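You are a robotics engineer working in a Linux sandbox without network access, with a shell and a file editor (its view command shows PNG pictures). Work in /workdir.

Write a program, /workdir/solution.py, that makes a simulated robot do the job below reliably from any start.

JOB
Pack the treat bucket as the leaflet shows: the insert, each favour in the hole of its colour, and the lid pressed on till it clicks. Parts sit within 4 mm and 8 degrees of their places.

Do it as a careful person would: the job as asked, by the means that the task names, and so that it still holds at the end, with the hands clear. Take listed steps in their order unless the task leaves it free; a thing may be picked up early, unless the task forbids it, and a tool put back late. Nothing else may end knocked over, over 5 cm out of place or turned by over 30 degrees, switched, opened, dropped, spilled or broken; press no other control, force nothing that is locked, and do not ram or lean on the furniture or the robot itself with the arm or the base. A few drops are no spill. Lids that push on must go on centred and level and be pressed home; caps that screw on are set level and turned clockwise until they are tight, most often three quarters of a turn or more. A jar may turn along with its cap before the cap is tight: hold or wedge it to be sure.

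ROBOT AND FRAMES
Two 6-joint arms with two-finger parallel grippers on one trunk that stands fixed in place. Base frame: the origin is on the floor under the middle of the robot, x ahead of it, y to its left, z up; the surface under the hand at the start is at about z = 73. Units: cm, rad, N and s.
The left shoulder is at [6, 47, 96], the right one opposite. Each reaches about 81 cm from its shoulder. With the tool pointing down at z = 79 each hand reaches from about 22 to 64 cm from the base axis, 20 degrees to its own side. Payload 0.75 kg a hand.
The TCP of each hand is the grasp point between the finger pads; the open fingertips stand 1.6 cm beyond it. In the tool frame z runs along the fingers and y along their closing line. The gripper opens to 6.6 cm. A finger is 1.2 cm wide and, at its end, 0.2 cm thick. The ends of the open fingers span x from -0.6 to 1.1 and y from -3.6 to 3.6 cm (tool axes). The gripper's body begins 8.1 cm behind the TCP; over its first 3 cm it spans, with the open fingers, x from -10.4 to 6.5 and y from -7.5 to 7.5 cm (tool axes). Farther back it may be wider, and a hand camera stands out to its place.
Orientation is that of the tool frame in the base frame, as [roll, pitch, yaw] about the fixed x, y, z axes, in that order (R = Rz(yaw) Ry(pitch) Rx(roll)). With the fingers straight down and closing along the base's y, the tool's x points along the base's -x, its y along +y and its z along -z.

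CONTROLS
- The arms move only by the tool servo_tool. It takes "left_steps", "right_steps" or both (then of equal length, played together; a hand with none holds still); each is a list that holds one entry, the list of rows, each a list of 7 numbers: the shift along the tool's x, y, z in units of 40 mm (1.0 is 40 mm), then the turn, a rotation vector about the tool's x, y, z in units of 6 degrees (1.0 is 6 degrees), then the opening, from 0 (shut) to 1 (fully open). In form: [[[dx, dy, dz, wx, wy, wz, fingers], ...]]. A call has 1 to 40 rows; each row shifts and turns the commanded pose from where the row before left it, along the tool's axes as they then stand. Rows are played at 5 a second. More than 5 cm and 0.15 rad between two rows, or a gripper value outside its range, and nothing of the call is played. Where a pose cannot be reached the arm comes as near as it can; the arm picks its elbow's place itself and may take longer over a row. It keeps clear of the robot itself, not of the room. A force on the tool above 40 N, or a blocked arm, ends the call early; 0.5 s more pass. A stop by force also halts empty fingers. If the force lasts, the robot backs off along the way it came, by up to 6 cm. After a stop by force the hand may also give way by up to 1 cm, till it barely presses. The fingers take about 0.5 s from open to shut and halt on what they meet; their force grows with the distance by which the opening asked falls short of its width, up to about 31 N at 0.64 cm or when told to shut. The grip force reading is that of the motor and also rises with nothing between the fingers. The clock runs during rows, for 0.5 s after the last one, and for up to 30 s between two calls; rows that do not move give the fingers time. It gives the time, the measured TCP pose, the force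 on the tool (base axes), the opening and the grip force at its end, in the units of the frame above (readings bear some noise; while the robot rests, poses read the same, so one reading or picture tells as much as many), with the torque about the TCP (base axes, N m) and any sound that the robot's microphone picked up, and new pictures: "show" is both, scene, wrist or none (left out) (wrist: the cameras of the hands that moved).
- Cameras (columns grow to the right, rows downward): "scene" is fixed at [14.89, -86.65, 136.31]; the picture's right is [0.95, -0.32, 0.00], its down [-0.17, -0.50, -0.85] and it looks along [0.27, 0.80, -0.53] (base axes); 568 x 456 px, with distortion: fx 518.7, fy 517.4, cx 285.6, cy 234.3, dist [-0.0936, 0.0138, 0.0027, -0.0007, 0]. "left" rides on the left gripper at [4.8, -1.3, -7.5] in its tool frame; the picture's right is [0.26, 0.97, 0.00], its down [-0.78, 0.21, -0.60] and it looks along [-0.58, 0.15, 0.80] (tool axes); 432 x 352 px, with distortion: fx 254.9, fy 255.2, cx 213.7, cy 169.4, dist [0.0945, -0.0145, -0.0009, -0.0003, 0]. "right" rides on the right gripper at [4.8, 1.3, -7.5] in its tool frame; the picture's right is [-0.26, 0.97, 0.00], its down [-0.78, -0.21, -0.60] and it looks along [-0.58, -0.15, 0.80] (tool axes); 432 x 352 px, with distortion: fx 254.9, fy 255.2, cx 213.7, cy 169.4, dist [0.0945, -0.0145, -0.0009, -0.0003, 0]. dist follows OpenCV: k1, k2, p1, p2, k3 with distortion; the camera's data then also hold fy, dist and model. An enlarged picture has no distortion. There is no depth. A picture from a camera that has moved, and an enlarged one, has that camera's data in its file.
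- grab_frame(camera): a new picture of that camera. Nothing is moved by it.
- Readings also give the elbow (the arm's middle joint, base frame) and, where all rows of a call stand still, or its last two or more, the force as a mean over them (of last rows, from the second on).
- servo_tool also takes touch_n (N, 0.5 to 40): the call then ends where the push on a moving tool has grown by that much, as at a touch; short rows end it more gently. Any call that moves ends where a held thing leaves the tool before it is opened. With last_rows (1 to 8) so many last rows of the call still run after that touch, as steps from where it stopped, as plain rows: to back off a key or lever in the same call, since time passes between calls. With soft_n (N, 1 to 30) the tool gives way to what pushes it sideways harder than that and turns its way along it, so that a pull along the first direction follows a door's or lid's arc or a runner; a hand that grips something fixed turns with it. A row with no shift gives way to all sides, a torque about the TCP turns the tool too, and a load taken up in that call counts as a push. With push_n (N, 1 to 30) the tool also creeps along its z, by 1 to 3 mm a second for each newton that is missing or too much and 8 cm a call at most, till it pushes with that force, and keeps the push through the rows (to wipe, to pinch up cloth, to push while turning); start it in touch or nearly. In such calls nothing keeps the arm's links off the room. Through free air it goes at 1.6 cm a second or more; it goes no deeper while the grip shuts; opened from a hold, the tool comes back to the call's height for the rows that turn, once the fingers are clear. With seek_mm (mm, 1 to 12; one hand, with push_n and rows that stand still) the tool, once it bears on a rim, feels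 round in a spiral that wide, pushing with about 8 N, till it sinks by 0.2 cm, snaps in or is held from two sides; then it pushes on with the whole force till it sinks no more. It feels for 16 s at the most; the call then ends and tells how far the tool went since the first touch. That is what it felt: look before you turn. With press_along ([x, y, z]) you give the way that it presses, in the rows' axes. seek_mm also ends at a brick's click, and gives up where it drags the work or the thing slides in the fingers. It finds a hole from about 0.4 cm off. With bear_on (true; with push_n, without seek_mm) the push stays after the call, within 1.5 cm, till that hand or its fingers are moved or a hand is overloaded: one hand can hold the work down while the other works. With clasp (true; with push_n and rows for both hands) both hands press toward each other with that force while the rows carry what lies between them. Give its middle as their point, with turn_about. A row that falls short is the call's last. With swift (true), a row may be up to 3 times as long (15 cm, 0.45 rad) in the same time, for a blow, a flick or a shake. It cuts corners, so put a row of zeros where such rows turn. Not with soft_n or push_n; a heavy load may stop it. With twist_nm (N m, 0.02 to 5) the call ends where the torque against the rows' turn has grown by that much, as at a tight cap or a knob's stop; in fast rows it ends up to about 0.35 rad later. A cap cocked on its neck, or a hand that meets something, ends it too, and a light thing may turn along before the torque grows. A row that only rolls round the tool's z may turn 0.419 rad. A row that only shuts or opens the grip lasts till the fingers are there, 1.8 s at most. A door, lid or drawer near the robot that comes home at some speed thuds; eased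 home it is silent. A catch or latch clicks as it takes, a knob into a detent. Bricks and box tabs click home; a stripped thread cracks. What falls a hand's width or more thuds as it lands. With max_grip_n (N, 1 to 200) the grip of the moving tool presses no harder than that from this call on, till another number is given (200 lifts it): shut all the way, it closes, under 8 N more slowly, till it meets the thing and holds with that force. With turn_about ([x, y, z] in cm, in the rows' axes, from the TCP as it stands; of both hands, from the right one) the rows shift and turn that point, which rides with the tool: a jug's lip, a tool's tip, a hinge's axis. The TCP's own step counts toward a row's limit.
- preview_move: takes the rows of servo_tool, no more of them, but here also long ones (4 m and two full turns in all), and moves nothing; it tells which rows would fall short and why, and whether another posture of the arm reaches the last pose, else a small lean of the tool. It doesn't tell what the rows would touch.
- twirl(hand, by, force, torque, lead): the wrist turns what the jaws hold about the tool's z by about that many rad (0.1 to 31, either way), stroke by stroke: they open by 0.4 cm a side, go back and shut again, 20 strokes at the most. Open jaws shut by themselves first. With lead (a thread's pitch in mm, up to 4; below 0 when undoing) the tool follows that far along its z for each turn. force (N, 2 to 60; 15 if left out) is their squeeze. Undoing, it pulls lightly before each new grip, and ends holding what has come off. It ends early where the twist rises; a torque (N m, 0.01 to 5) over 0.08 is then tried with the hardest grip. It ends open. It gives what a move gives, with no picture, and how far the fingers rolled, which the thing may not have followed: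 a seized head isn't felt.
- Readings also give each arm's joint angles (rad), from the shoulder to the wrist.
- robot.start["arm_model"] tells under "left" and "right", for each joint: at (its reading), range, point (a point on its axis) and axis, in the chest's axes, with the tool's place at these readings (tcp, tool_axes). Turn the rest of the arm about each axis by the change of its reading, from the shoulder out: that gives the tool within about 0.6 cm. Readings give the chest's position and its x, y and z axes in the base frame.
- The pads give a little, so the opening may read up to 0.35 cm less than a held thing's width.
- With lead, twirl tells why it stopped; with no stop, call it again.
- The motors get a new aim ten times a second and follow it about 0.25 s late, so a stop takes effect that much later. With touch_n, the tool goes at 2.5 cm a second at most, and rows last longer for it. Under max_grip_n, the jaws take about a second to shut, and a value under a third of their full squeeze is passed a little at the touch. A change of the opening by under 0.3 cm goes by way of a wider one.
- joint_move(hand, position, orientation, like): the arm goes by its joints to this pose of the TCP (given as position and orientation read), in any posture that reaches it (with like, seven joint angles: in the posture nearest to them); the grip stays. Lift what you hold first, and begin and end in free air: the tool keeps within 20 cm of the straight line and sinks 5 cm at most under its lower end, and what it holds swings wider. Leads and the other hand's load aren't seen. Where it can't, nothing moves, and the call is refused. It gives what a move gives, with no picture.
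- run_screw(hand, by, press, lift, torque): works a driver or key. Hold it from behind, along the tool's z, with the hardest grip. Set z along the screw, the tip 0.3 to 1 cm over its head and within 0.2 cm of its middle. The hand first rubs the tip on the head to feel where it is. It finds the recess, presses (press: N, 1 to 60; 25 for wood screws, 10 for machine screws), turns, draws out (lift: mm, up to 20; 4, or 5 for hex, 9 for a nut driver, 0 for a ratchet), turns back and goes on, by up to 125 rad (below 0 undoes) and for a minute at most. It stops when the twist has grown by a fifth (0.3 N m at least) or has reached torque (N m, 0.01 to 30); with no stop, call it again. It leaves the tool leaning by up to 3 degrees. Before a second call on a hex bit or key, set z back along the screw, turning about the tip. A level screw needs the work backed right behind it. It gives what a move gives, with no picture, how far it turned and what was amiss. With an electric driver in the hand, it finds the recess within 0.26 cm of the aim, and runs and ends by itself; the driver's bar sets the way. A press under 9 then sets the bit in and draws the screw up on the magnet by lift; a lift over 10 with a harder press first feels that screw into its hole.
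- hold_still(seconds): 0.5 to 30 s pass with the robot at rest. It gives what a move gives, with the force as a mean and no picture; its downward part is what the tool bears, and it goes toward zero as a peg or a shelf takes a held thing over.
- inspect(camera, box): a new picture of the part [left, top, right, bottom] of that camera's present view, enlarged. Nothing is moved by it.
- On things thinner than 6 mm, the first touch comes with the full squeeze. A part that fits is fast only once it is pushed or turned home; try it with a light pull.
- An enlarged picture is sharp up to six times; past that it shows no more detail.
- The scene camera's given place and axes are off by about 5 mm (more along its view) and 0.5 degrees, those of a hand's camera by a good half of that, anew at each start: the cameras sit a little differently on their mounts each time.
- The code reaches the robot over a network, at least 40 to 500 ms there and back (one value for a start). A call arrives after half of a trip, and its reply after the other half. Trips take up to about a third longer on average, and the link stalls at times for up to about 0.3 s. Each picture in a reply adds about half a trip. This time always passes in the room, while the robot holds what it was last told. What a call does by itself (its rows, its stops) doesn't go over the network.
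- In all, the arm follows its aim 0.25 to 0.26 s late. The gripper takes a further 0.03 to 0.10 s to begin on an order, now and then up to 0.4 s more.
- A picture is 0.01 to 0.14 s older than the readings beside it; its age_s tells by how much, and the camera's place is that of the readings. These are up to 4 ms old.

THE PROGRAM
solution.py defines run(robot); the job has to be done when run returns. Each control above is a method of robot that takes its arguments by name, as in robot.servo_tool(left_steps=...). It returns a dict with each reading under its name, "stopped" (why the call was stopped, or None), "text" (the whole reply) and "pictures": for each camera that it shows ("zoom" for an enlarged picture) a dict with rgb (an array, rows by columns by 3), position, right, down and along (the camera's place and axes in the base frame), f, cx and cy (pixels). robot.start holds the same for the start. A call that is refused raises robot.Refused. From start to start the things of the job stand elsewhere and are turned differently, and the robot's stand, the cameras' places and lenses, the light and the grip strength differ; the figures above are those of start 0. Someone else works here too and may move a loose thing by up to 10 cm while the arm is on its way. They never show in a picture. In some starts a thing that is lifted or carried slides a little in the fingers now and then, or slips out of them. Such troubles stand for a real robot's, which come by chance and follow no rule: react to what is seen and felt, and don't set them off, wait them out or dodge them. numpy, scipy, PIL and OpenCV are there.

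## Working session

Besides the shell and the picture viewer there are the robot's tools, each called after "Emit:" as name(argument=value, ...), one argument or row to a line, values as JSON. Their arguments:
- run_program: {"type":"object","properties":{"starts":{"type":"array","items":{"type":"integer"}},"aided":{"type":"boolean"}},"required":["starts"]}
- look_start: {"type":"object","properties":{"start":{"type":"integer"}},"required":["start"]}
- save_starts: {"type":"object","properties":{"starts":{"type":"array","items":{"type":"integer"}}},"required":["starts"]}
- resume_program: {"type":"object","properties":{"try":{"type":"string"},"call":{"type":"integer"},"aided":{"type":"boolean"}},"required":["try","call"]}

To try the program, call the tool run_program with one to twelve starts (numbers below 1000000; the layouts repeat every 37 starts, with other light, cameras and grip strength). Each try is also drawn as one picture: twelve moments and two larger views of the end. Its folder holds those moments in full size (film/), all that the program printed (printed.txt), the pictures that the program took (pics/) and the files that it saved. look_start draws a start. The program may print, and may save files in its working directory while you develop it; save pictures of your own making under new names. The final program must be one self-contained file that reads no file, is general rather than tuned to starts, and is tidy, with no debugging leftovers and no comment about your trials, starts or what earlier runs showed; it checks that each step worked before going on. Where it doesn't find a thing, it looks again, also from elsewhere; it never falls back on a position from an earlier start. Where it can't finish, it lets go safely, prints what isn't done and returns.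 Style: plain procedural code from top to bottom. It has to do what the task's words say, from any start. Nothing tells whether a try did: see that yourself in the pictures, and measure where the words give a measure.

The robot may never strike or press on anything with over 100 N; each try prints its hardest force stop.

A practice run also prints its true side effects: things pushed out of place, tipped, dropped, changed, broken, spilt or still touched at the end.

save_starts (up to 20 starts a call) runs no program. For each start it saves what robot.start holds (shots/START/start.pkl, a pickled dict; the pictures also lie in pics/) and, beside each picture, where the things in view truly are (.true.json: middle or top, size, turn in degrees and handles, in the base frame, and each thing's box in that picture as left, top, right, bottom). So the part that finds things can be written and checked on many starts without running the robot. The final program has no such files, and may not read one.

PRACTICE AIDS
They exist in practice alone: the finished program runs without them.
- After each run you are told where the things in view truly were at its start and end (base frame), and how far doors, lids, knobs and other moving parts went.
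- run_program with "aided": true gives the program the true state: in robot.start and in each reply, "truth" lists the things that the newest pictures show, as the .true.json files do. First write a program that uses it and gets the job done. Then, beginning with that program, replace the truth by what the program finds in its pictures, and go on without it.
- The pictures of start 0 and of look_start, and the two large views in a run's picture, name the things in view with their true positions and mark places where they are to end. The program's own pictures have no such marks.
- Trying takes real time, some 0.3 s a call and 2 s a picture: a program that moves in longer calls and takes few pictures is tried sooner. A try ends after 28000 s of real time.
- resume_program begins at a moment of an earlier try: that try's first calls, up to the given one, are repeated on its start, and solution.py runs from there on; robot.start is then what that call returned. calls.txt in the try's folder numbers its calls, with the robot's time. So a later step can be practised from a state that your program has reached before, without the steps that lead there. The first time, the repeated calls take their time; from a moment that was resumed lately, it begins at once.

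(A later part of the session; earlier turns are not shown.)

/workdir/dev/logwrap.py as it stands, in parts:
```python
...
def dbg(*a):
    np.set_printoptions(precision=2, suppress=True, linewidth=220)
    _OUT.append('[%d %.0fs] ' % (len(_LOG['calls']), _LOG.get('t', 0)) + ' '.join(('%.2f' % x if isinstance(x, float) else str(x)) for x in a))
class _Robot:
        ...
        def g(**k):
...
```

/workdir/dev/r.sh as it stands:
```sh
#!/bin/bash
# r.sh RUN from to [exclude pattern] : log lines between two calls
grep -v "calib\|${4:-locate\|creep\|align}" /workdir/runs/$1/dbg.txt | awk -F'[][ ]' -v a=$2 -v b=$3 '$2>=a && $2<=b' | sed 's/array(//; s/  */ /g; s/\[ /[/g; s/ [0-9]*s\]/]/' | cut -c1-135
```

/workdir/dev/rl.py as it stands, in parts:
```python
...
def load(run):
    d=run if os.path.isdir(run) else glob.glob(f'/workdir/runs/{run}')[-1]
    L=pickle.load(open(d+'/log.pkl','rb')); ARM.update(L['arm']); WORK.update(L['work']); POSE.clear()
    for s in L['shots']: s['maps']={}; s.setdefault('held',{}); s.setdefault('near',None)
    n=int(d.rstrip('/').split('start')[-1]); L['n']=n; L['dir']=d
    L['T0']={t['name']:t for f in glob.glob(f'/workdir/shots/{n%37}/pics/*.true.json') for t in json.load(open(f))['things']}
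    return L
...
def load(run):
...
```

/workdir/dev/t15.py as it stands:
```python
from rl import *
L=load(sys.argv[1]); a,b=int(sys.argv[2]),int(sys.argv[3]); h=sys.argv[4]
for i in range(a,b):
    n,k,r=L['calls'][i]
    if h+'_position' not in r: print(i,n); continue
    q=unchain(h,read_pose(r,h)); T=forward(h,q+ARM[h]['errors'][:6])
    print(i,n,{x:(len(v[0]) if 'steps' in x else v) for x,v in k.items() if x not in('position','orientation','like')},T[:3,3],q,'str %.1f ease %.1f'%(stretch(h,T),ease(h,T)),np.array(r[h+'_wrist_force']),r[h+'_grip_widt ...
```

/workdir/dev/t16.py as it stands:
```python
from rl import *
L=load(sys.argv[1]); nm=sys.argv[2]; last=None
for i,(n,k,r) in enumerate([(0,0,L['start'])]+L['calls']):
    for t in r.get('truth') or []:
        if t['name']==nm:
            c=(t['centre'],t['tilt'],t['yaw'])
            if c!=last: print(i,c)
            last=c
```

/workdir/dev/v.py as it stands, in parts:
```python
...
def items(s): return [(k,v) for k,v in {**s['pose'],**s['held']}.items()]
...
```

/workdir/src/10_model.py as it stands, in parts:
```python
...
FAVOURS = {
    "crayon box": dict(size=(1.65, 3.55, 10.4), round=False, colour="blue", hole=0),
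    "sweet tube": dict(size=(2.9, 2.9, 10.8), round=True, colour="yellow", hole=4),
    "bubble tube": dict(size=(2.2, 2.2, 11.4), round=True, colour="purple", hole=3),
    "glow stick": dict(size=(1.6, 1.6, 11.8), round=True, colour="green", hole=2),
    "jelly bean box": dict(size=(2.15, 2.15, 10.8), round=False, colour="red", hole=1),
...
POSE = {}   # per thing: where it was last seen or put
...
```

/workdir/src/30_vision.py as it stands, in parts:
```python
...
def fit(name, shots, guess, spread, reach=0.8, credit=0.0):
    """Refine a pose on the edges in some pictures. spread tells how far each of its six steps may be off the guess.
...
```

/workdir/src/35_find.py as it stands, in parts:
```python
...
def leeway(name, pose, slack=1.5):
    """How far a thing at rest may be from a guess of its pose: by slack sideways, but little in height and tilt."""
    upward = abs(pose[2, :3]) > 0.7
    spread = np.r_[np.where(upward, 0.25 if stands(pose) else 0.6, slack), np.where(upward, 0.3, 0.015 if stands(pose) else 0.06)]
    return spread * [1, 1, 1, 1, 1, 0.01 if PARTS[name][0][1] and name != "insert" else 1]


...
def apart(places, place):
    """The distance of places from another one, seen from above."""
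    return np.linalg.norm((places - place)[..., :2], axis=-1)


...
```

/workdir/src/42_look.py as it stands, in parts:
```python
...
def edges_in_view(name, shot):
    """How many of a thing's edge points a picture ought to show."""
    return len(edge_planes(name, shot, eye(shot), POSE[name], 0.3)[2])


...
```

```bash
cd /workdir; f(){ echo == $1; grep "INJECT [a-z]\|at its place\|CHOOSE\|in bucket\|STOPPED\|NO ROUTE\|approach failed\|DROPPED\|MOVED\|gripped\|SOUND\|sight.*$3" runs/021_start$1/dbg.txt | awk "/INJECT $3/{on=1} on" | sed 's/array(//g; s/  */ /g; s/\[ /[/g' | cut -c1-135 | head -$2; }; f 17 12 jelly; f 23 22 insert; f 9 16 jelly; f 8 16 jelly
```

```text
== 17
[494 825s] INJECT jelly bean box over 0 3 [39.45 -9.21 90.97]
[495 828s] SOUND heard thud
[499 830s] DROPPED jelly bean box 0.00 [42.05 -9.09 91.14]
[500 830s] sight right jelly bean box [138] [0.01 -0.04 -0.07] [0.35 -0.15 -1.04] [0.6]
[500 830s] at its place jelly bean box [0.02 -0.03 -0.1 ] [0.44 -0.27 -1.07]
[500 830s] CHOOSE lid 1.38 right True ([38.37, -4.54, 87.6 ]), 0)
[512 855s] gripped lid 2.05 [0. 0.05 0.11 0. 0. -0. ]
[517 860s] INJECT lid over 0 9 [35.29 -9.3 96.84]
[518 864s] DROPPED lid 0.00 [35.78 -8.52 96.27]
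[536 901s] in bucket lid [153, 154] ([41.02, -5.42, 88.22]), [0.02, 0. , 1. ])) 0.11
[578 994s] CHOOSE lid inf None False None
[578 994s] CHOOSE lid inf None False None
== 23
[126 253s] INJECT insert transit 9 30 [34.44 2.84 76.27]
[127 257s] SOUND heard thud
[127 257s] DROPPED insert 0.00 [38.1 0.84 92.9 ]
[128 257s] sight right insert [45] [0.86 -0.21 0.07] [0.05 0.36 -7.36] [0.93]
[128 257s] at its place insert [-10. 10.07 -0.83] [0.05 0.36 -7.36]
[128 257s] CHOOSE insert 1.77 right True ([48.99, -9.44, 74.8 ]), -5)
[131 263s] sight right insert [46] [0.02 0.06 -0.03] [0.25 -0.17 0.17] [0.97]
[136 267s] sight right insert [49] [-0.01 -0.06 0.03] [-0.27 0.05 -0.3 ] [0.95]
[141 274s] gripped insert 2.06 [-0.04 0.07 -0.3 -0.01 0. 0. ]
[191 357s] SOUND heard thud
[270 481s] sight right insert [89] [-0.88 -0.38 -0.17] [-0.04 0.07 10.03] [0.07]
[272 484s] sight right insert [90] [0.01 0.22 0.02] [-0.66 0.95 -2.13] [0.15]
[274 487s] sight right insert [91] [-0.71 0.39 -0.02] [-0.06 0.03 -0.02] [0.03]
[276 493s] sight right insert [92] [0.17 -0.17 0.01] [0.01 -0.02 0.03] [0.03]
[325 580s] CHOOSE insert 20.61 right False ([41.79, -13.83, 73.9 ]), 0)
[328 586s] sight right insert [114] [-0.34 0.1 -0.03] [-0.07 0.19 -0.97] [0.03]
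[330 590s] sight right insert [115] [0.57 -0.1 0.05] [0.1 -0.02 -0.07] [0.06]
[332 596s] sight right insert [116] [0.68 0.79 0.14] [-0.02 -0.03 -0.03] [0.08]
[381 684s] CHOOSE insert 5.61 right False ([41.79, -13.83, 73.9 ]), 0)
[384 691s] sight right insert [138] [0.44 -0.31 0.02] [0.1 -0.06 0.08] [0.05]
[386 696s] sight right insert [139] [-0.55 0.76 0.01] [-0.08 0.1 0.23] [0.07]
[388 699s] sight right insert [140] [0.33 -0.17 0.03] [0.03 -0.01 0. ] [0.03]
== 9
[519 749s] INJECT jelly bean box transit 5 16 [52.04 7.13 76.34]
[520 752s] SOUND heard thud
[520 752s] DROPPED jelly bean box 0.00 [50.44 6.05 90.64]
[521 752s] sight left jelly bean box [148] [0. 0. 0.] [0. 0. 0.] [0.01]
[523 755s] sight left jelly bean box [149] [-0.27 0.05 0.02] [0.13 0.01 13.4 ] [0.16 0.16 0.17 0.16 0.14 0.13]
[525 760s] sight left jelly bean box [150] [0.91 -0.26 0.03] [0.16 -0.21 -0.35] [0.12 0.09 0.1 0.14 0.18 0.21]
[527 763s] sight left jelly bean box [151] [-0.07 -0.13 -0.03] [-0.1 -0.04 5.83] [0.13 0.09 0.12 0.1 0.11 0.09]
[539 789s] in bucket jelly bean box [155, 156] ([35.71, -16.43, 76.99]), [0.05, -0.28, 0.96])) 0.40
[541 793s] sight right jelly bean box [157] [0.36 -2.44 10.45] [177.74 21. -2.07] [0.22 0.3 ]
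[543 797s] sight right jelly bean box [157, 158] [0.76 -3.19 10.3 ] [178.74 3.05 1. ] [0.07 0.1 ]
[545 800s] sight right jelly bean box [157, 158, 159] [0.16 -0.26 -0.24] [-0.74 -0.19 6.36] [0.15 0.1 ]
[562 837s] sight left jelly bean box [166] [-10.85 0.87 -0.08] [173.38 1.75 -4.88] [0.13 0.19]
[564 842s] sight left jelly bean box [166, 167] [-10.28 0.35 -0.55] [174.3 -2.65 -3.55] [0.2 0.2]
[566 850s] sight left jelly bean box [166, 167, 168] [0.22 -0.75 -1.14] [3.41 -5.4 -2.79] [0.19 0.17]
[568 856s] sight left jelly bean box [169] [-0.87 -0.16 0.72] [3.43 0.17 -6.07] [0.37 0.35]
[570 861s] sight left jelly bean box [169, 170] [-0.42 -0.14 -0.38] [0.08 -1.96 1.08] [0.25 0.2 ]
== 8
[744 1217s] INJECT jelly bean box over 0 3 [36.71 -19.49 91.01]
[745 1220s] SOUND heard thud
[749 1221s] DROPPED jelly bean box 0.00 [39.23 -18.6 90.81]
[750 1221s] sight right jelly bean box [218] [-0.38 -0.17 -0.02] [-0.12 0.14 17.64] [0.37]
[752 1228s] sight right jelly bean box [219] [-0.19 -0.17 0.01] [-0.23 0.02 -44.49] [0.18 0.27 0.29 0.28 0.28 0.28]
[754 1234s] sight right jelly bean box [220] [-0.2 -0.2 -0.03] [0.11 -0.29 22.9 ] [0.14 0.16 0.17 0.14 0.16 0.13]
[756 1237s] sight right jelly bean box [221] [-0.09 -0.28 0.02] [-0.01 0.08 5.03] [0.14 0.17 0.16 0.16 0.15 0.13]
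[765 1254s] sight right jelly bean box [225] [0.19 -0.21 0.02] [-0.12 -0.12 43.23] [0.42 0.31 0.4 0.43 0.48 0.37]
[767 1258s] sight right jelly bean box [226] [0.22 0.04 0.09] [0.09 0.15 6.39] [0.34 0.34 0.3 0.27 0.28 0.33]
[769 1266s] sight right jelly bean box [227] [-0.07 -0.2 -0.19] [-0.29 -0.97 7.23] [0.42 0.37 0.33 0.12 0.23 0.13]
[771 1271s] sight right jelly bean box [228] [0.24 -0.22 0.05] [-0.07 -0.09 -8.94] [0.3 0.2 0.27 0.29 0.29 0.29]
[773 1274s] sight right jelly bean box [229] [-0.02 -0.17 -0.03] [-0.15 -0.03 21.75] [0.18 0.2 0.33 0.22 0.28 0.2 ]
[775 1278s] sight right jelly bean box [230] [0.09 0.45 -0.14] [0.1 -0.15 17.65] [0.31 0.35 0.33 0.33 0.16 0.28]
[779 1284s] in bucket jelly bean box [231, 232] ([31.32, -16.17, 76.23]), [-0.14, 0.07, 0.99])) 0.61
[781 1290s] sight right jelly bean box [233] [0.46 -0.35 0.23] [0.14 -0.06 35.06] [0.42 0.44 0.35 0.36 0.37 0.38]
[783 1294s] sight right jelly bean box [234] [-0.13 0.17 -0.12] [-0.07 0.21 38.61] [0.33 0.3 0.31 0.37 0.26 0.28]
```

View /workdir/runs/021_start23/film.png

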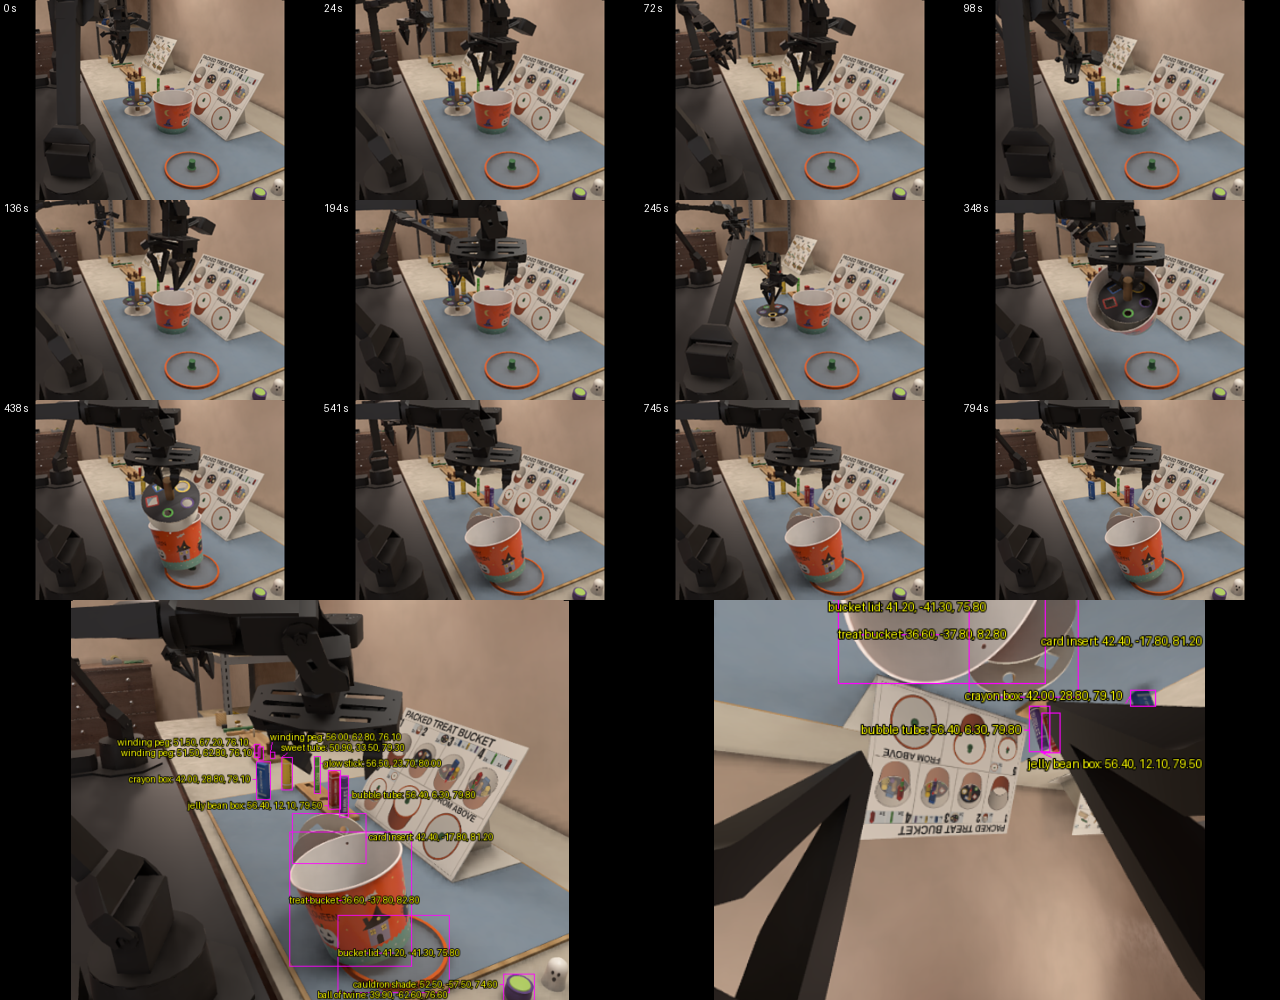

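```bash
cd /workdir; dev/r.sh 021_start23 141 200 | sed 's/  */ /g' | cut -c1-140 | head -50; cd dev; python t15.py 021_start23 141 166 right | cut -c1-170; python t16.py 021_start23 "card insert" | awk '$1>135 && $1<175' | head -20;  python t16.py 021_start23 "treat bucket" | awk '$1>135 && $1<175' | head
```

```text
[141] gripped insert 2.06 [-0.04 0.07 -0.3 -0.01 0. 0. ]
[147] load insert [52] [0.02 0.09 0.05] [-0.12 0.09 0.21] 0.97
[160] hover failed 3.40 [-0.68 1.32 4.69]
[160] landed [-0.68 1.32 4.69] [-0.47 1.2 0.92]
[160] PUT FAILED 2.14
[163] watch bucket [53, 54] None
[164] load insert [55] [1.34 -0.96 0.22] [8.79 4.46 -3.98] 0.85
[176] hover failed 4.35 [0.3 0.45 5.66]
[176] landed [0.3 0.45 5.66] [-0.25 1.39 -0.23]
[176] PUT FAILED 2.09
[179] sight left bucket [56] [0.24 0.41 0.01] [0.01 -0.2 -0. ] [0.05]
[181] sight left bucket [57] [0.85 -0.62 0.09] [-0.14 0.17 0. ] [0.1]
[183] sight left bucket [58] [0.36 0.19 0.12] [-0.06 0.36 -0. ] [0.11]
[191] SOUND heard thud
[199] sight left bucket [65] [-0.27 0.06 0. ] [-0.44 -0.57 0. ] [0.22]
141 servo_tool {'right_steps': 5} [39.18  0.34 87.33] [0.94 0.9  0.76 0.07 1.47 1.82] str 58.2 ease 1.7 [ 0.2  0.6 -5.7] 2.06 None
142 servo_tool {'right_steps': 40} [ 44.79  -7.   104.27] [ 0.82  0.69  0.59 -0.05  1.72 -0.79] str 59.4 ease 0.5 [ 1.6  2.5 -2. ] 2.06 None
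143 servo_tool {'right_steps': 16} [ 48.33  -9.85 101.46] [ 0.76  0.74  0.59 -0.11  1.71 -2.16] str 59.4 ease 0.5 [-3.3 -2.8 -0.8] 2.06 None
144 inspect
145 inspect
146 inspect
147 servo_tool {'right_steps': 2} [ 48.45  -9.8  100.4 ] [ 0.76  0.77  0.56 -0.11  1.73 -2.15] str 59.6 ease 0.3 [-13.7 -13.5  -6.6] 2.06 None
148 servo_tool {'right_steps': 2} [48.47 -9.6  99.64] [ 0.76  0.77  0.58 -0.1   1.71 -2.15] str 59.4 ease 0.4 [17.1 16.2  5.1] 2.06 None
149 servo_tool {'right_steps': 2} [48.65 -9.67 99.24] [ 0.76  0.79  0.56 -0.11  1.72 -2.15] str 59.6 ease 0.3 [3.  2.3 5.8] 2.06 None
150 servo_tool {'right_steps': 3} [48.51 -9.46 97.12] [ 0.76  0.83  0.57 -0.1   1.72 -2.15] str 59.5 ease 0.4 [-11.6 -10.9  -3.8] 2.06 None
151 servo_tool {'right_steps': 1} [48.71 -9.33 96.94] [ 0.76  0.82  0.58 -0.11  1.7  -2.15] str 59.5 ease 0.4 [2.6 1.7 4.2] 2.06 None
152 servo_tool {'right_steps': 2} [48.75 -9.37 95.91] [ 0.76  0.82  0.62 -0.11  1.66 -2.14] str 59.2 ease 0.7 [17.4 15.2  3.7] 2.06 None
153 servo_tool {'right_steps': 2} [48.67 -9.3  94.8 ] [ 0.76  0.81  0.68 -0.11  1.62 -2.14] str 58.8 ease 1.1 [17.1 16.3  3.5] 2.06 None
154 servo_tool {'right_steps': 2} [48.51 -9.15 93.8 ] [ 0.76  0.8   0.73 -0.1   1.57 -2.14] str 58.5 ease 1.4 [17.  16.7  0.8] 2.06 None
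155 servo_tool {'right_steps': 2} [48.59 -9.37 92.93] [ 0.76  0.8   0.75 -0.11  1.56 -2.14] str 58.3 ease 1.6 [0.7 1.9 3.7] 2.06 None
156 servo_tool {'right_steps': 2} [48.66 -9.38 91.67] [ 0.76  0.81  0.78 -0.1   1.52 -2.13] str 58.0 ease 1.9 [2.9 4.8 3. ] 2.06 None
157 servo_tool {'right_steps': 1} [48.81 -9.42 91.06] [ 0.76  0.81  0.81 -0.11  1.49 -2.13] str 57.8 ease 2.1 [4.4 5.8 5.8] 2.06 None
158 servo_tool {'right_steps': 2} [48.59 -9.06 90.88] [ 0.77  0.81  0.81 -0.11  1.48 -2.12] str 57.7 ease 2.2 [ 6.7  9.3 14.1] 2.08 None
159 servo_tool {'right_steps': 3} [47.85 -8.24 90.4 ] [ 0.78  0.79  0.86 -0.1   1.44 -2.12] str 57.3 ease 2.6 [-0.7  5.3 17.4] 2.14 None
160 servo_tool {'right_steps': 13} [ 48.38 -10.28 101.2 ] [ 0.75  0.73  0.61 -0.11  1.7  -2.15] str 59.3 ease 0.6 [12.  11.8  2.2] 2.08 None
161 inspect
162 inspect
163 inspect
164 servo_tool {'right_steps': 4} [ 48.63 -10.51  99.9 ] [ 0.69  0.77  0.58  0.06  1.73 -2.26] str 59.4 ease 0.4 [-3.5 -3.1 -0.9] 2.08 None
165 servo_tool {'right_steps': 2} [48.3  -9.91 99.17] [ 0.7   0.77  0.6   0.06  1.71 -2.26] str 59.4 ease 0.5 [3.2 2.4 2.9] 2.08 None
141 ([38.8, 0.4, 80.0], 0, -98.0)
142 ([38.7, 0.3, 82.4], 0, -98.0)
143 ([45.1, -6.6, 99.4], 13, 45.0)
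144 ([48.6, -10.0, 96.6], 4, 120.0)
145 ([48.5, -10.0, 96.5], 4, 120.0)
148 ([48.6, -10.0, 95.5], 3, 119.0)
149 ([48.5, -9.8, 94.7], 3, 119.0)
150 ([48.7, -9.9, 94.3], 2, 119.0)
151 ([48.7, -10.1, 92.2], 5, 118.0)
152 ([49.0, -9.9, 92.1], 6, 118.0)
153 ([49.0, -9.9, 91.1], 6, 118.0)
154 ([48.9, -9.9, 89.9], 6, 118.0)
155 ([48.7, -9.7, 88.9], 5, 118.0)
156 ([48.8, -10.0, 88.1], 6, 118.0)
157 ([48.9, -10.0, 86.8], 5, 118.0)
158 ([49.0, -10.0, 86.2], 5, 117.0)
159 ([48.9, -9.7, 86.1], 7, 117.0)
160 ([48.4, -9.0, 85.7], 11, 115.0)
161 ([49.1, -10.8, 96.4], 11, 114.0)
162 ([49.1, -10.9, 96.4], 11, 114.0)
143 ([47.0, -8.1, 81.1], 0, -69.0)
150 ([47.1, -8.1, 81.2], 1, -69.0)
151 ([47.8, -8.7, 81.9], 7, -71.0)
152 ([47.8, -8.9, 81.9], 7, -69.0)
153 ([47.9, -9.0, 82.0], 8, -69.0)
154 ([48.0, -9.1, 82.1], 10, -69.0)
155 ([48.1, -9.1, 82.1], 10, -69.0)
156 ([48.3, -9.4, 82.4], 12, -69.0)
157 ([48.7, -9.7, 82.6], 15, -69.0)
158 ([49.0, -10.0, 82.8], 18, -70.0)
```

```bash
cd /workdir/dev; export OMP_NUM_THREADS=1; python t16.py 021_start23 "treat bucket" | head -8; cat > t42.py <<'E'
# what the watch pictures make of each loose thing that is in its place
from rl import *
import collections
R=collections.defaultdict(list)
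for d in sorted(sum((glob.glob('/workdir/runs/'+p) for p in sys.argv[1:]),[])):
    L=load(d); S=L['shots']
    for i in range(len(S)-1):
        a,b=S[i],S[i+1]
        if a['hand']==b['hand'] or b['call']!=a['call']+1 or 'bucket' not in a['pose']: continue
        POSE.clear(); POSE.update(a['pose'])
        for name,known in list(POSE.items()):
            if name=='holder' or (name!='bucket' and apart(known[:3,3],POSE['bucket'][:3,3])<8): continue
            res=[]
            for s in (a,b):
                n=edges_in_view(name,s); p,sup,dt=fit(name,[s],known,leeway(name,known),1.0); res.append((sup,apart(p[:3,3],known[:3,3]),n,np.hypot(*dt[:2])))
            k=int(res[1][0]>res[0][0])
            if max(res[0][2],res[1][2])>40:
                R[name if name not in FAVOURS else 'favour'].append(res[k]+(k,res[0][0],res[0][1]))
                if name=='bucket' and (res[k][1]>1.0 or 'insert' in b['held']): print(L['n'],i,list(b['held']),np.round(res[0],2),np.round(res[1],2),flush=True)
        a['maps']={}; b['maps']={}
for k,v in R.items():
    v=np.array(v); g=v[v[:,0]>0.35]; print(k,len(v),len(g),'shift',np.percentile(g[:,1],[50,90,99,100]),'support',np.percentile(v[:,0],[1,5,25,50]))
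E
(timeout 570 python t42.py '019_*' > ../out/t36a.txt 2>&1 &) ; timeout 570 python t42.py '021_*' > ../out/t36b.txt 2>&1; sleep 20; cat ../out/t36a.txt ../out/t36b.txt | sed 's/  */ /g' | cut -c1-150
```

```text
0 ([48.6, -10.0, 81.1], 0, -69.0)
127 ([49.3, -10.7, 81.1], 0, -70.0)
143 ([47.0, -8.1, 81.1], 0, -69.0)
150 ([47.1, -8.1, 81.2], 1, -69.0)
151 ([47.8, -8.7, 81.9], 7, -71.0)
152 ([47.8, -8.9, 81.9], 7, -69.0)
153 ([47.9, -9.0, 82.0], 8, -69.0)
154 ([48.0, -9.1, 82.1], 10, -69.0)
105 37 ['insert'] [ 0.97 0.33 120. 0.12] [0. 0. 0. 2.12]
105 44 ['insert'] [ 0.72 0.09 120. 0.19] [0. 0. 0. 2.12]
39 45 ['insert'] [ 0.65 0.13 120. 0.2 ] [0. 0. 0. 2.12]
39 95 ['bubble tube'] [ 0.8 1.06 87. 0.58] [0. 0. 0. 2.12]
40 37 ['insert'] [ 1. 0.38 120. 0.11] [0. 0. 0. 2.12]
40 44 ['insert'] [ 0.7 0.62 120. 0.15] [0. 0. 0. 2.12]
43 37 ['insert'] [ 0.69 0.35 120. 0.18] [0. 0. 0. 2.12]
43 49 [] [ 0.76 1.11 108. 0.43] [0. 0. 0. 2.12]
43 69 [] [ 0.8 1.58 84. 0.57] [0.25 0.34 9. 0.5 ]
43 82 [] [ 0.83 1.2 86. 0.57] [0. 0. 0. 2.12]
43 85 ['bubble tube'] [ 0.77 1.41 86. 0.62] [0.25 0.28 8. 0.38]
43 89 [] [ 0.74 1.41 84. 0.59] [ 0.45 0.29 17. 0.41]
43 109 [] [ 0.83 1.37 63. 0.73] [ 0.5 0.25 19. 0.42]
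43 129 [] [ 0.81 1.25 76. 0.66] [0. 0. 0. 2.12]
43 142 [] [ 0.84 1.25 75. 0.66] [0. 0. 0. 2.12]
45 51 ['insert'] [ 1. 0.18 111. 0.09] [ 0.55 0.37 23. 0.39]
45 58 ['insert'] [ 0.68 0.86 60. 0.68] [0. 0. 0. 2.12]
46 37 ['insert'] [ 0.68 0.37 120. 0.17] [0. 0. 0. 2.12]
46 49 [] [ 0.78 1.16 67. 0.68] [0.22 0.4 9. 0.51]
46 118 [] [ 0.82 1.11 65. 0.68] [0. 0. 0. 2.12]
46 138 [] [ 0.81 1.04 74. 0.63] [ 0.25 0.34 11. 0.49]
46 151 [] [ 0.84 1.23 74. 0.61] [0. 0. 0. 2.12]
48 34 [] [ 0.43 1.01 120. 0.53] [0. 0. 0. 2.12]
48 37 ['insert'] [ 0.68 0.37 120. 0.19] [0. 0. 0. 2.12]
51 51 ['insert'] [ 0.7 0.17 120. 0.19] [0. 0. 0. 2.12]
54 37 ['insert'] [ 0.75 0.26 120. 0.1 ] [0. 0. 0. 2.12]
54 89 [] [ 0.92 1.59 98. 0.17] [0. 0. 0. 2.12]
54 92 ['glow stick'] [ 0.87 1.2 99. 0.16] [ 0.45 1.16 18. 0.36]
54 96 [] [ 1. 1.25 64. 0.53] [0. 0. 0. 2.12]
54 99 ['glow stick'] [ 0.83 1.89 64. 0.58] [ 1. 1.16 70. 0.15]
54 109 [] [ 0.85 1.02 71. 0.48] [0. 0. 0. 2.12]
54 116 [] [ 1. 1.31 73. 0.45] [0.25 1.45 8. 0.51]
54 119 ['jelly bean box'] [ 0.88 1.75 73. 0.49] [ 0.98 1.31 39. 0.22]
54 129 [] [ 1. 1.19 73. 0.45] [0. 0. 0. 2.12]
54 132 ['lid'] [ 0.89 1.7 73. 0.49] [ 1. 1.09 63. 0.12]
58 34 [] [ 0.58 1.02 120. 0.61] [0. 0. 0. 2.12]
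58 37 ['insert'] [ 0.71 0.59 120. 0.21] [0. 0. 0. 2.12]
58 69 [] [ 0.79 1.4 89. 0.57] [0. 0. 0. 2.12]
58 102 [] [ 0.87 1.07 62. 0.76] [0. 0. 0. 2.12]
58 173 [] [ 0.89 1.01 62. 0.76] [0. 0. 0. 2.12]
65 37 ['insert'] [ 0.99 0.22 120. 0.11] [ 0.3 0.21 21. 0.66]
65 41 [] [ 0.13 1.73 120. 0.45] [0. 0. 0. 2.12]
65 48 ['insert'] [ 0.7 0.15 120. 0.11] [0. 0. 0. 2.12]
79 37 ['insert'] [ 0.66 0.26 120. 0.18] [0. 0. 0. 2.12]
79 138 [] [ 0.86 1.02 79. 0.59] [0. 0. 0. 2.12]
bucket 306 303 shift [0.2 0.97 1.41 1.59] support [0.4 0.66 0.87 0.98]
lid 169 141 shift [0.2 0.48 0.78 1.08] support [0. 0. 0.53 0.87]
favour 536 529 shift [0.25 0.62 1.24 1.63] support [0.21 0.53 0.65 0.77]
insert 15 15 shift [0.05 0.13 0.16 0.16] support [0.97 0.98 0.99 0.99]
0 37 ['insert'] [ 1. 0.11 120. 0.08] [ 0.8 0.11 35. 0.37]
0 45 ['insert'] [ 0.72 0.29 71. 0.68] [0. 0. 0. 2.12]
11 49 ['insert'] [ 0.71 0.2 120. 0.18] [0. 0. 0. 2.12]
13 37 ['insert'] [ 0.67 0.68 120. 0.19] [0. 0. 0. 2.12]
13 50 [] [ 0.87 1.22 114. 0.17] [0. 0. 0. 2.12]
17 37 ['insert'] [ 0.68 0.27 120. 0.11] [0. 0. 0. 2.12]
17 50 [] [ 0.9 1.24 68. 0.57] [0. 0. 0. 2.12]
17 53 ['crayon box'] [ 0.9 1.13 68. 0.56] [ 0.68 0.3 29. 0.22]
17 109 [] [ 0.87 1.23 63. 0.59] [ 0.32 0.34 13. 0.43]
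17 130 [] [ 0.9 1.07 73. 0.52] [ 0.25 0.47 10. 0.5 ]
17 133 ['jelly bean box'] [ 0.9 1.04 73. 0.52] [ 0.87 0.35 40. 0.22]
17 140 [] [ 0.84 1.12 73. 0.52] [0. 0. 0. 2.12]
2 45 ['insert'] [ 0.72 0.26 120. 0.2 ] [0. 0. 0. 2.12]
2 58 [] [ 0.84 1.34 64. 0.72] [ 0.35 0.32 13. 0.45]
2 106 [] [ 0.92 1.16 87. 0.49] [0. 0. 0. 2.12]
2 109 ['bubble tube'] [ 0.78 1.27 86. 0.54] [0.1 0.27 2. 0.62]
2 114 [] [ 0.74 1.03 86. 0.66] [ 0.38 0.25 13. 0.4 ]
2 135 [] [ 0.89 1.23 64. 0.71] [ 0.35 0.28 12. 0.44]
23 37 ['insert'] [ 0.89 0.62 120. 0.12] [ 0.62 1.12 29. 0.39]
23 47 [] [ 0.86 1.81 75. 0.57] [ 0.98 1.08 69. 0.26]
23 50 ['insert'] [ 0.69 1.43 75. 0.61] [0. 0. 0. 2.12]
23 53 ['insert'] [ 0.25 1.57 75. 0.75] [0. 0. 0. 2.12]
23 86 ['insert'] [ 0.14 0.28 120. 0.48] [ 0.32 0.81 27. 0.42]
28 43 ['insert'] [ 0.82 0.3 120. 0.17] [ 0.8 0.25 39. 0.51]
28 51 ['insert'] [ 0.7 0.23 120. 0.16] [0. 0. 0. 2.12]
31 37 ['insert'] [ 0.88 0.01 120. 0.13] [ 0.7 0.32 43. 0.48]
31 45 ['insert'] [ 0.72 0.23 120. 0.19] [0. 0. 0. 2.12]
36 37 ['insert'] [ 0.92 0.59 120. 0.1 ] [ 0.68 1.02 28. 0.4 ]
36 42 [] [ 0.85 1.05 83. 0.53] [0. 0. 0. 2.12]
36 45 ['insert'] [ 0.68 0.85 85. 0.56] [0. 0. 0. 2.12]
36 74 ['sweet tube'] [ 0.91 1.03 120. 0.14] [0. 0. 0. 2.12]
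36 147 ['glow stick'] [ 0.85 1.23 74. 0.58] [0.02 0.17 5. 1.53]
36 163 [] [ 0.93 1.48 71. 0.6 ] [0.2 0.64 9. 0.59]
6 37 ['insert'] [ 0.69 0.22 120. 0.19] [0. 0. 0. 2.12]
6 80 [] [ 0.72 1.04 88. 0.62] [ 0.38 0.32 13. 0.41]
6 94 [] [ 0.9 1.04 90. 0.49] [0. 0. 0. 2.12]
6 97 ['bubble tube'] [ 0.77 1. 90. 0.57] [0.12 0.22 3. 0.52]
6 102 [] [ 0.78 1.23 90. 0.51] [ 0.32 0.26 10. 0.43]
8 51 ['insert'] [ 1. 0.08 120. 0.07] [ 0.7 0.21 30. 0.38]
8 59 ['insert'] [ 0.74 0.5 68. 0.64] [0. 0. 0. 2.12]
9 37 ['insert'] [ 0.69 0.4 120. 0.17] [0. 0. 0. 2.12]
insert 18 18 shift [0.09 0.21 0.24 0.24] support [0.96 0.98 0.99 1. ]
bucket 299 296 shift [0.23 0.87 1.28 1.48] support [0.38 0.69 0.87 0.96]
lid 163 137 shift [0.2 0.65 1.26 1.37] support [0.1 0.13 0.39 0.75]
favour 551 546 shift [0.24 0.61 1.1 1.56] support [0.41 0.58 0.67 0.78]
```

```bash
cd /workdir/dev; export OMP_NUM_THREADS=1; cat > t43.py <<'E'
# jumps of things that no hand holds
import glob,pickle,sys,numpy as np
np.set_printoptions(precision=1,suppress=True)
for d in sorted(glob.glob('/workdir/runs/0[012][0-9]_*')):
    try: L=pickle.load(open(d+'/log.pkl','rb'))
    except Exception: continue
    last={t['name']:(0,t) for t in L['start'].get('truth') or []}
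    txt=open(d+'/dbg.txt').read() if glob.glob(d+'/dbg.txt') else ''
    shut=-99
    for i,(n,k,r) in enumerate(L['calls']):
        for t in r.get('truth') or []:
            nm=t['name']
            if nm in last and nm in('treat bucket','card insert','bucket lid','sweet tube','crayon box','favour holder'):
                j,o=last[nm]; dv=np.subtract(t['centre'],o['centre']); dist=np.hypot(*dv[:2])
                if dist>1.6 and abs(dv[2])<0.25 and t['centre'][2]<81.3 and (nm in('treat bucket','favour holder') or abs(t['centre'][2]-dict(c=79.9,b=75.8,s=79.3).get(nm[0],0))<0.15 or (nm=='crayon box' and abs(t['centre'][2]-79.1)<0.15)):
                    hands=[np.round(np.subtract(r[h+'_position'],o['centre'])) for h in('left','right') if h+'_position' in r]
                    near=min(hands,key=np.linalg.norm) if hands else None
                    print(d.split('/')[-1],nm,j,i,'%.1f'%dist,'yaw %.0f'%(t['yaw']-o['yaw']),near,[r.get(h+'_grip_width') for h in('left','right')])
            last[nm]=(i,t)
E
python t43.py | cut -c1-130 | head -50
```

```text
Traceback (most recent call last):
  File "/workdir/dev/t43.py", line 10, in <module>
    for i,(n,k,r) in enumerate(L['calls']):
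                               ~^^^^^^^^^
KeyError: 'calls'
```

```bash
cd /workdir/dev; export OMP_NUM_THREADS=1; sed -i "s/    except Exception: continue/    except Exception: continue\n    if not isinstance(L,dict) or 'calls' not in L or 'start' not in L: continue/" t43.py; python t43.py 2>&1 | cut -c1-130 | awk '!/sweet|crayon/ || NR<0' | head -50
```

```text
010_start0 card insert 51 52 9.6 yaw 1 [0. 0. 9.] [3.79, 6.6]
010_start5 card insert 50 51 8.4 yaw 2 [0. 0. 9.] [6.6, 3.81]
011_start0 treat bucket 75 76 6.7 yaw 1 [-8. 16.  8.] [3.03, 3.79]
012_start27 card insert 109 110 8.7 yaw 3 [ 0.  0. 12.] [3.78, 6.6]
012_start5 card insert 55 56 6.1 yaw -1 [ 0. -0. 12.] [6.6, 3.81]
014_start36 card insert 65 66 5.2 yaw -360 [-0. -1. 13.] [3.81, 6.59]
015_start13 bucket lid 623 624 5.9 yaw 0 [ 1. -0.  5.] [3.09, 3.67]
015_start23 card insert 66 67 7.6 yaw -2 [ 0.  0. 12.] [3.8, 6.6]
017_start25 card insert 83 84 7.6 yaw 3 [-0. -0.  8.] [6.6, 3.81]
017_start25 card insert 84 85 1.8 yaw 0 None [None, None]
018_start68 bucket lid 732 733 7.3 yaw 1 [ 0. -0.  5.] [3.1, 3.69]
019_start65 treat bucket 111 112 8.1 yaw -1 [14. -9. 16.] [6.59, 3.81]
020_start14 card insert 112 113 2.5 yaw -1 [ 0.  1. 12.] [6.61, 3.8]
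020_start14 card insert 113 114 2.9 yaw -1 None [None, None]
020_start20 card insert 117 118 6.2 yaw -1 [ 0. -1.  9.] [3.08, 3.81]
020_start6 card insert 83 84 7.5 yaw -1 [-0. -1.  9.] [6.59, 3.79]
021_start23 treat bucket 141 142 3.5 yaw 1 [-5.  3. 23.] [3.06, 2.06]
021_start23 bucket lid 243 244 2.6 yaw 6 [ 2. 22. 12.] [6.56, 2.06]
021_start28 card insert 68 69 2.6 yaw 1 [ 8. -0. 13.] [6.6, 6.6]
021_start28 card insert 69 70 2.5 yaw 1 None [None, None]
```

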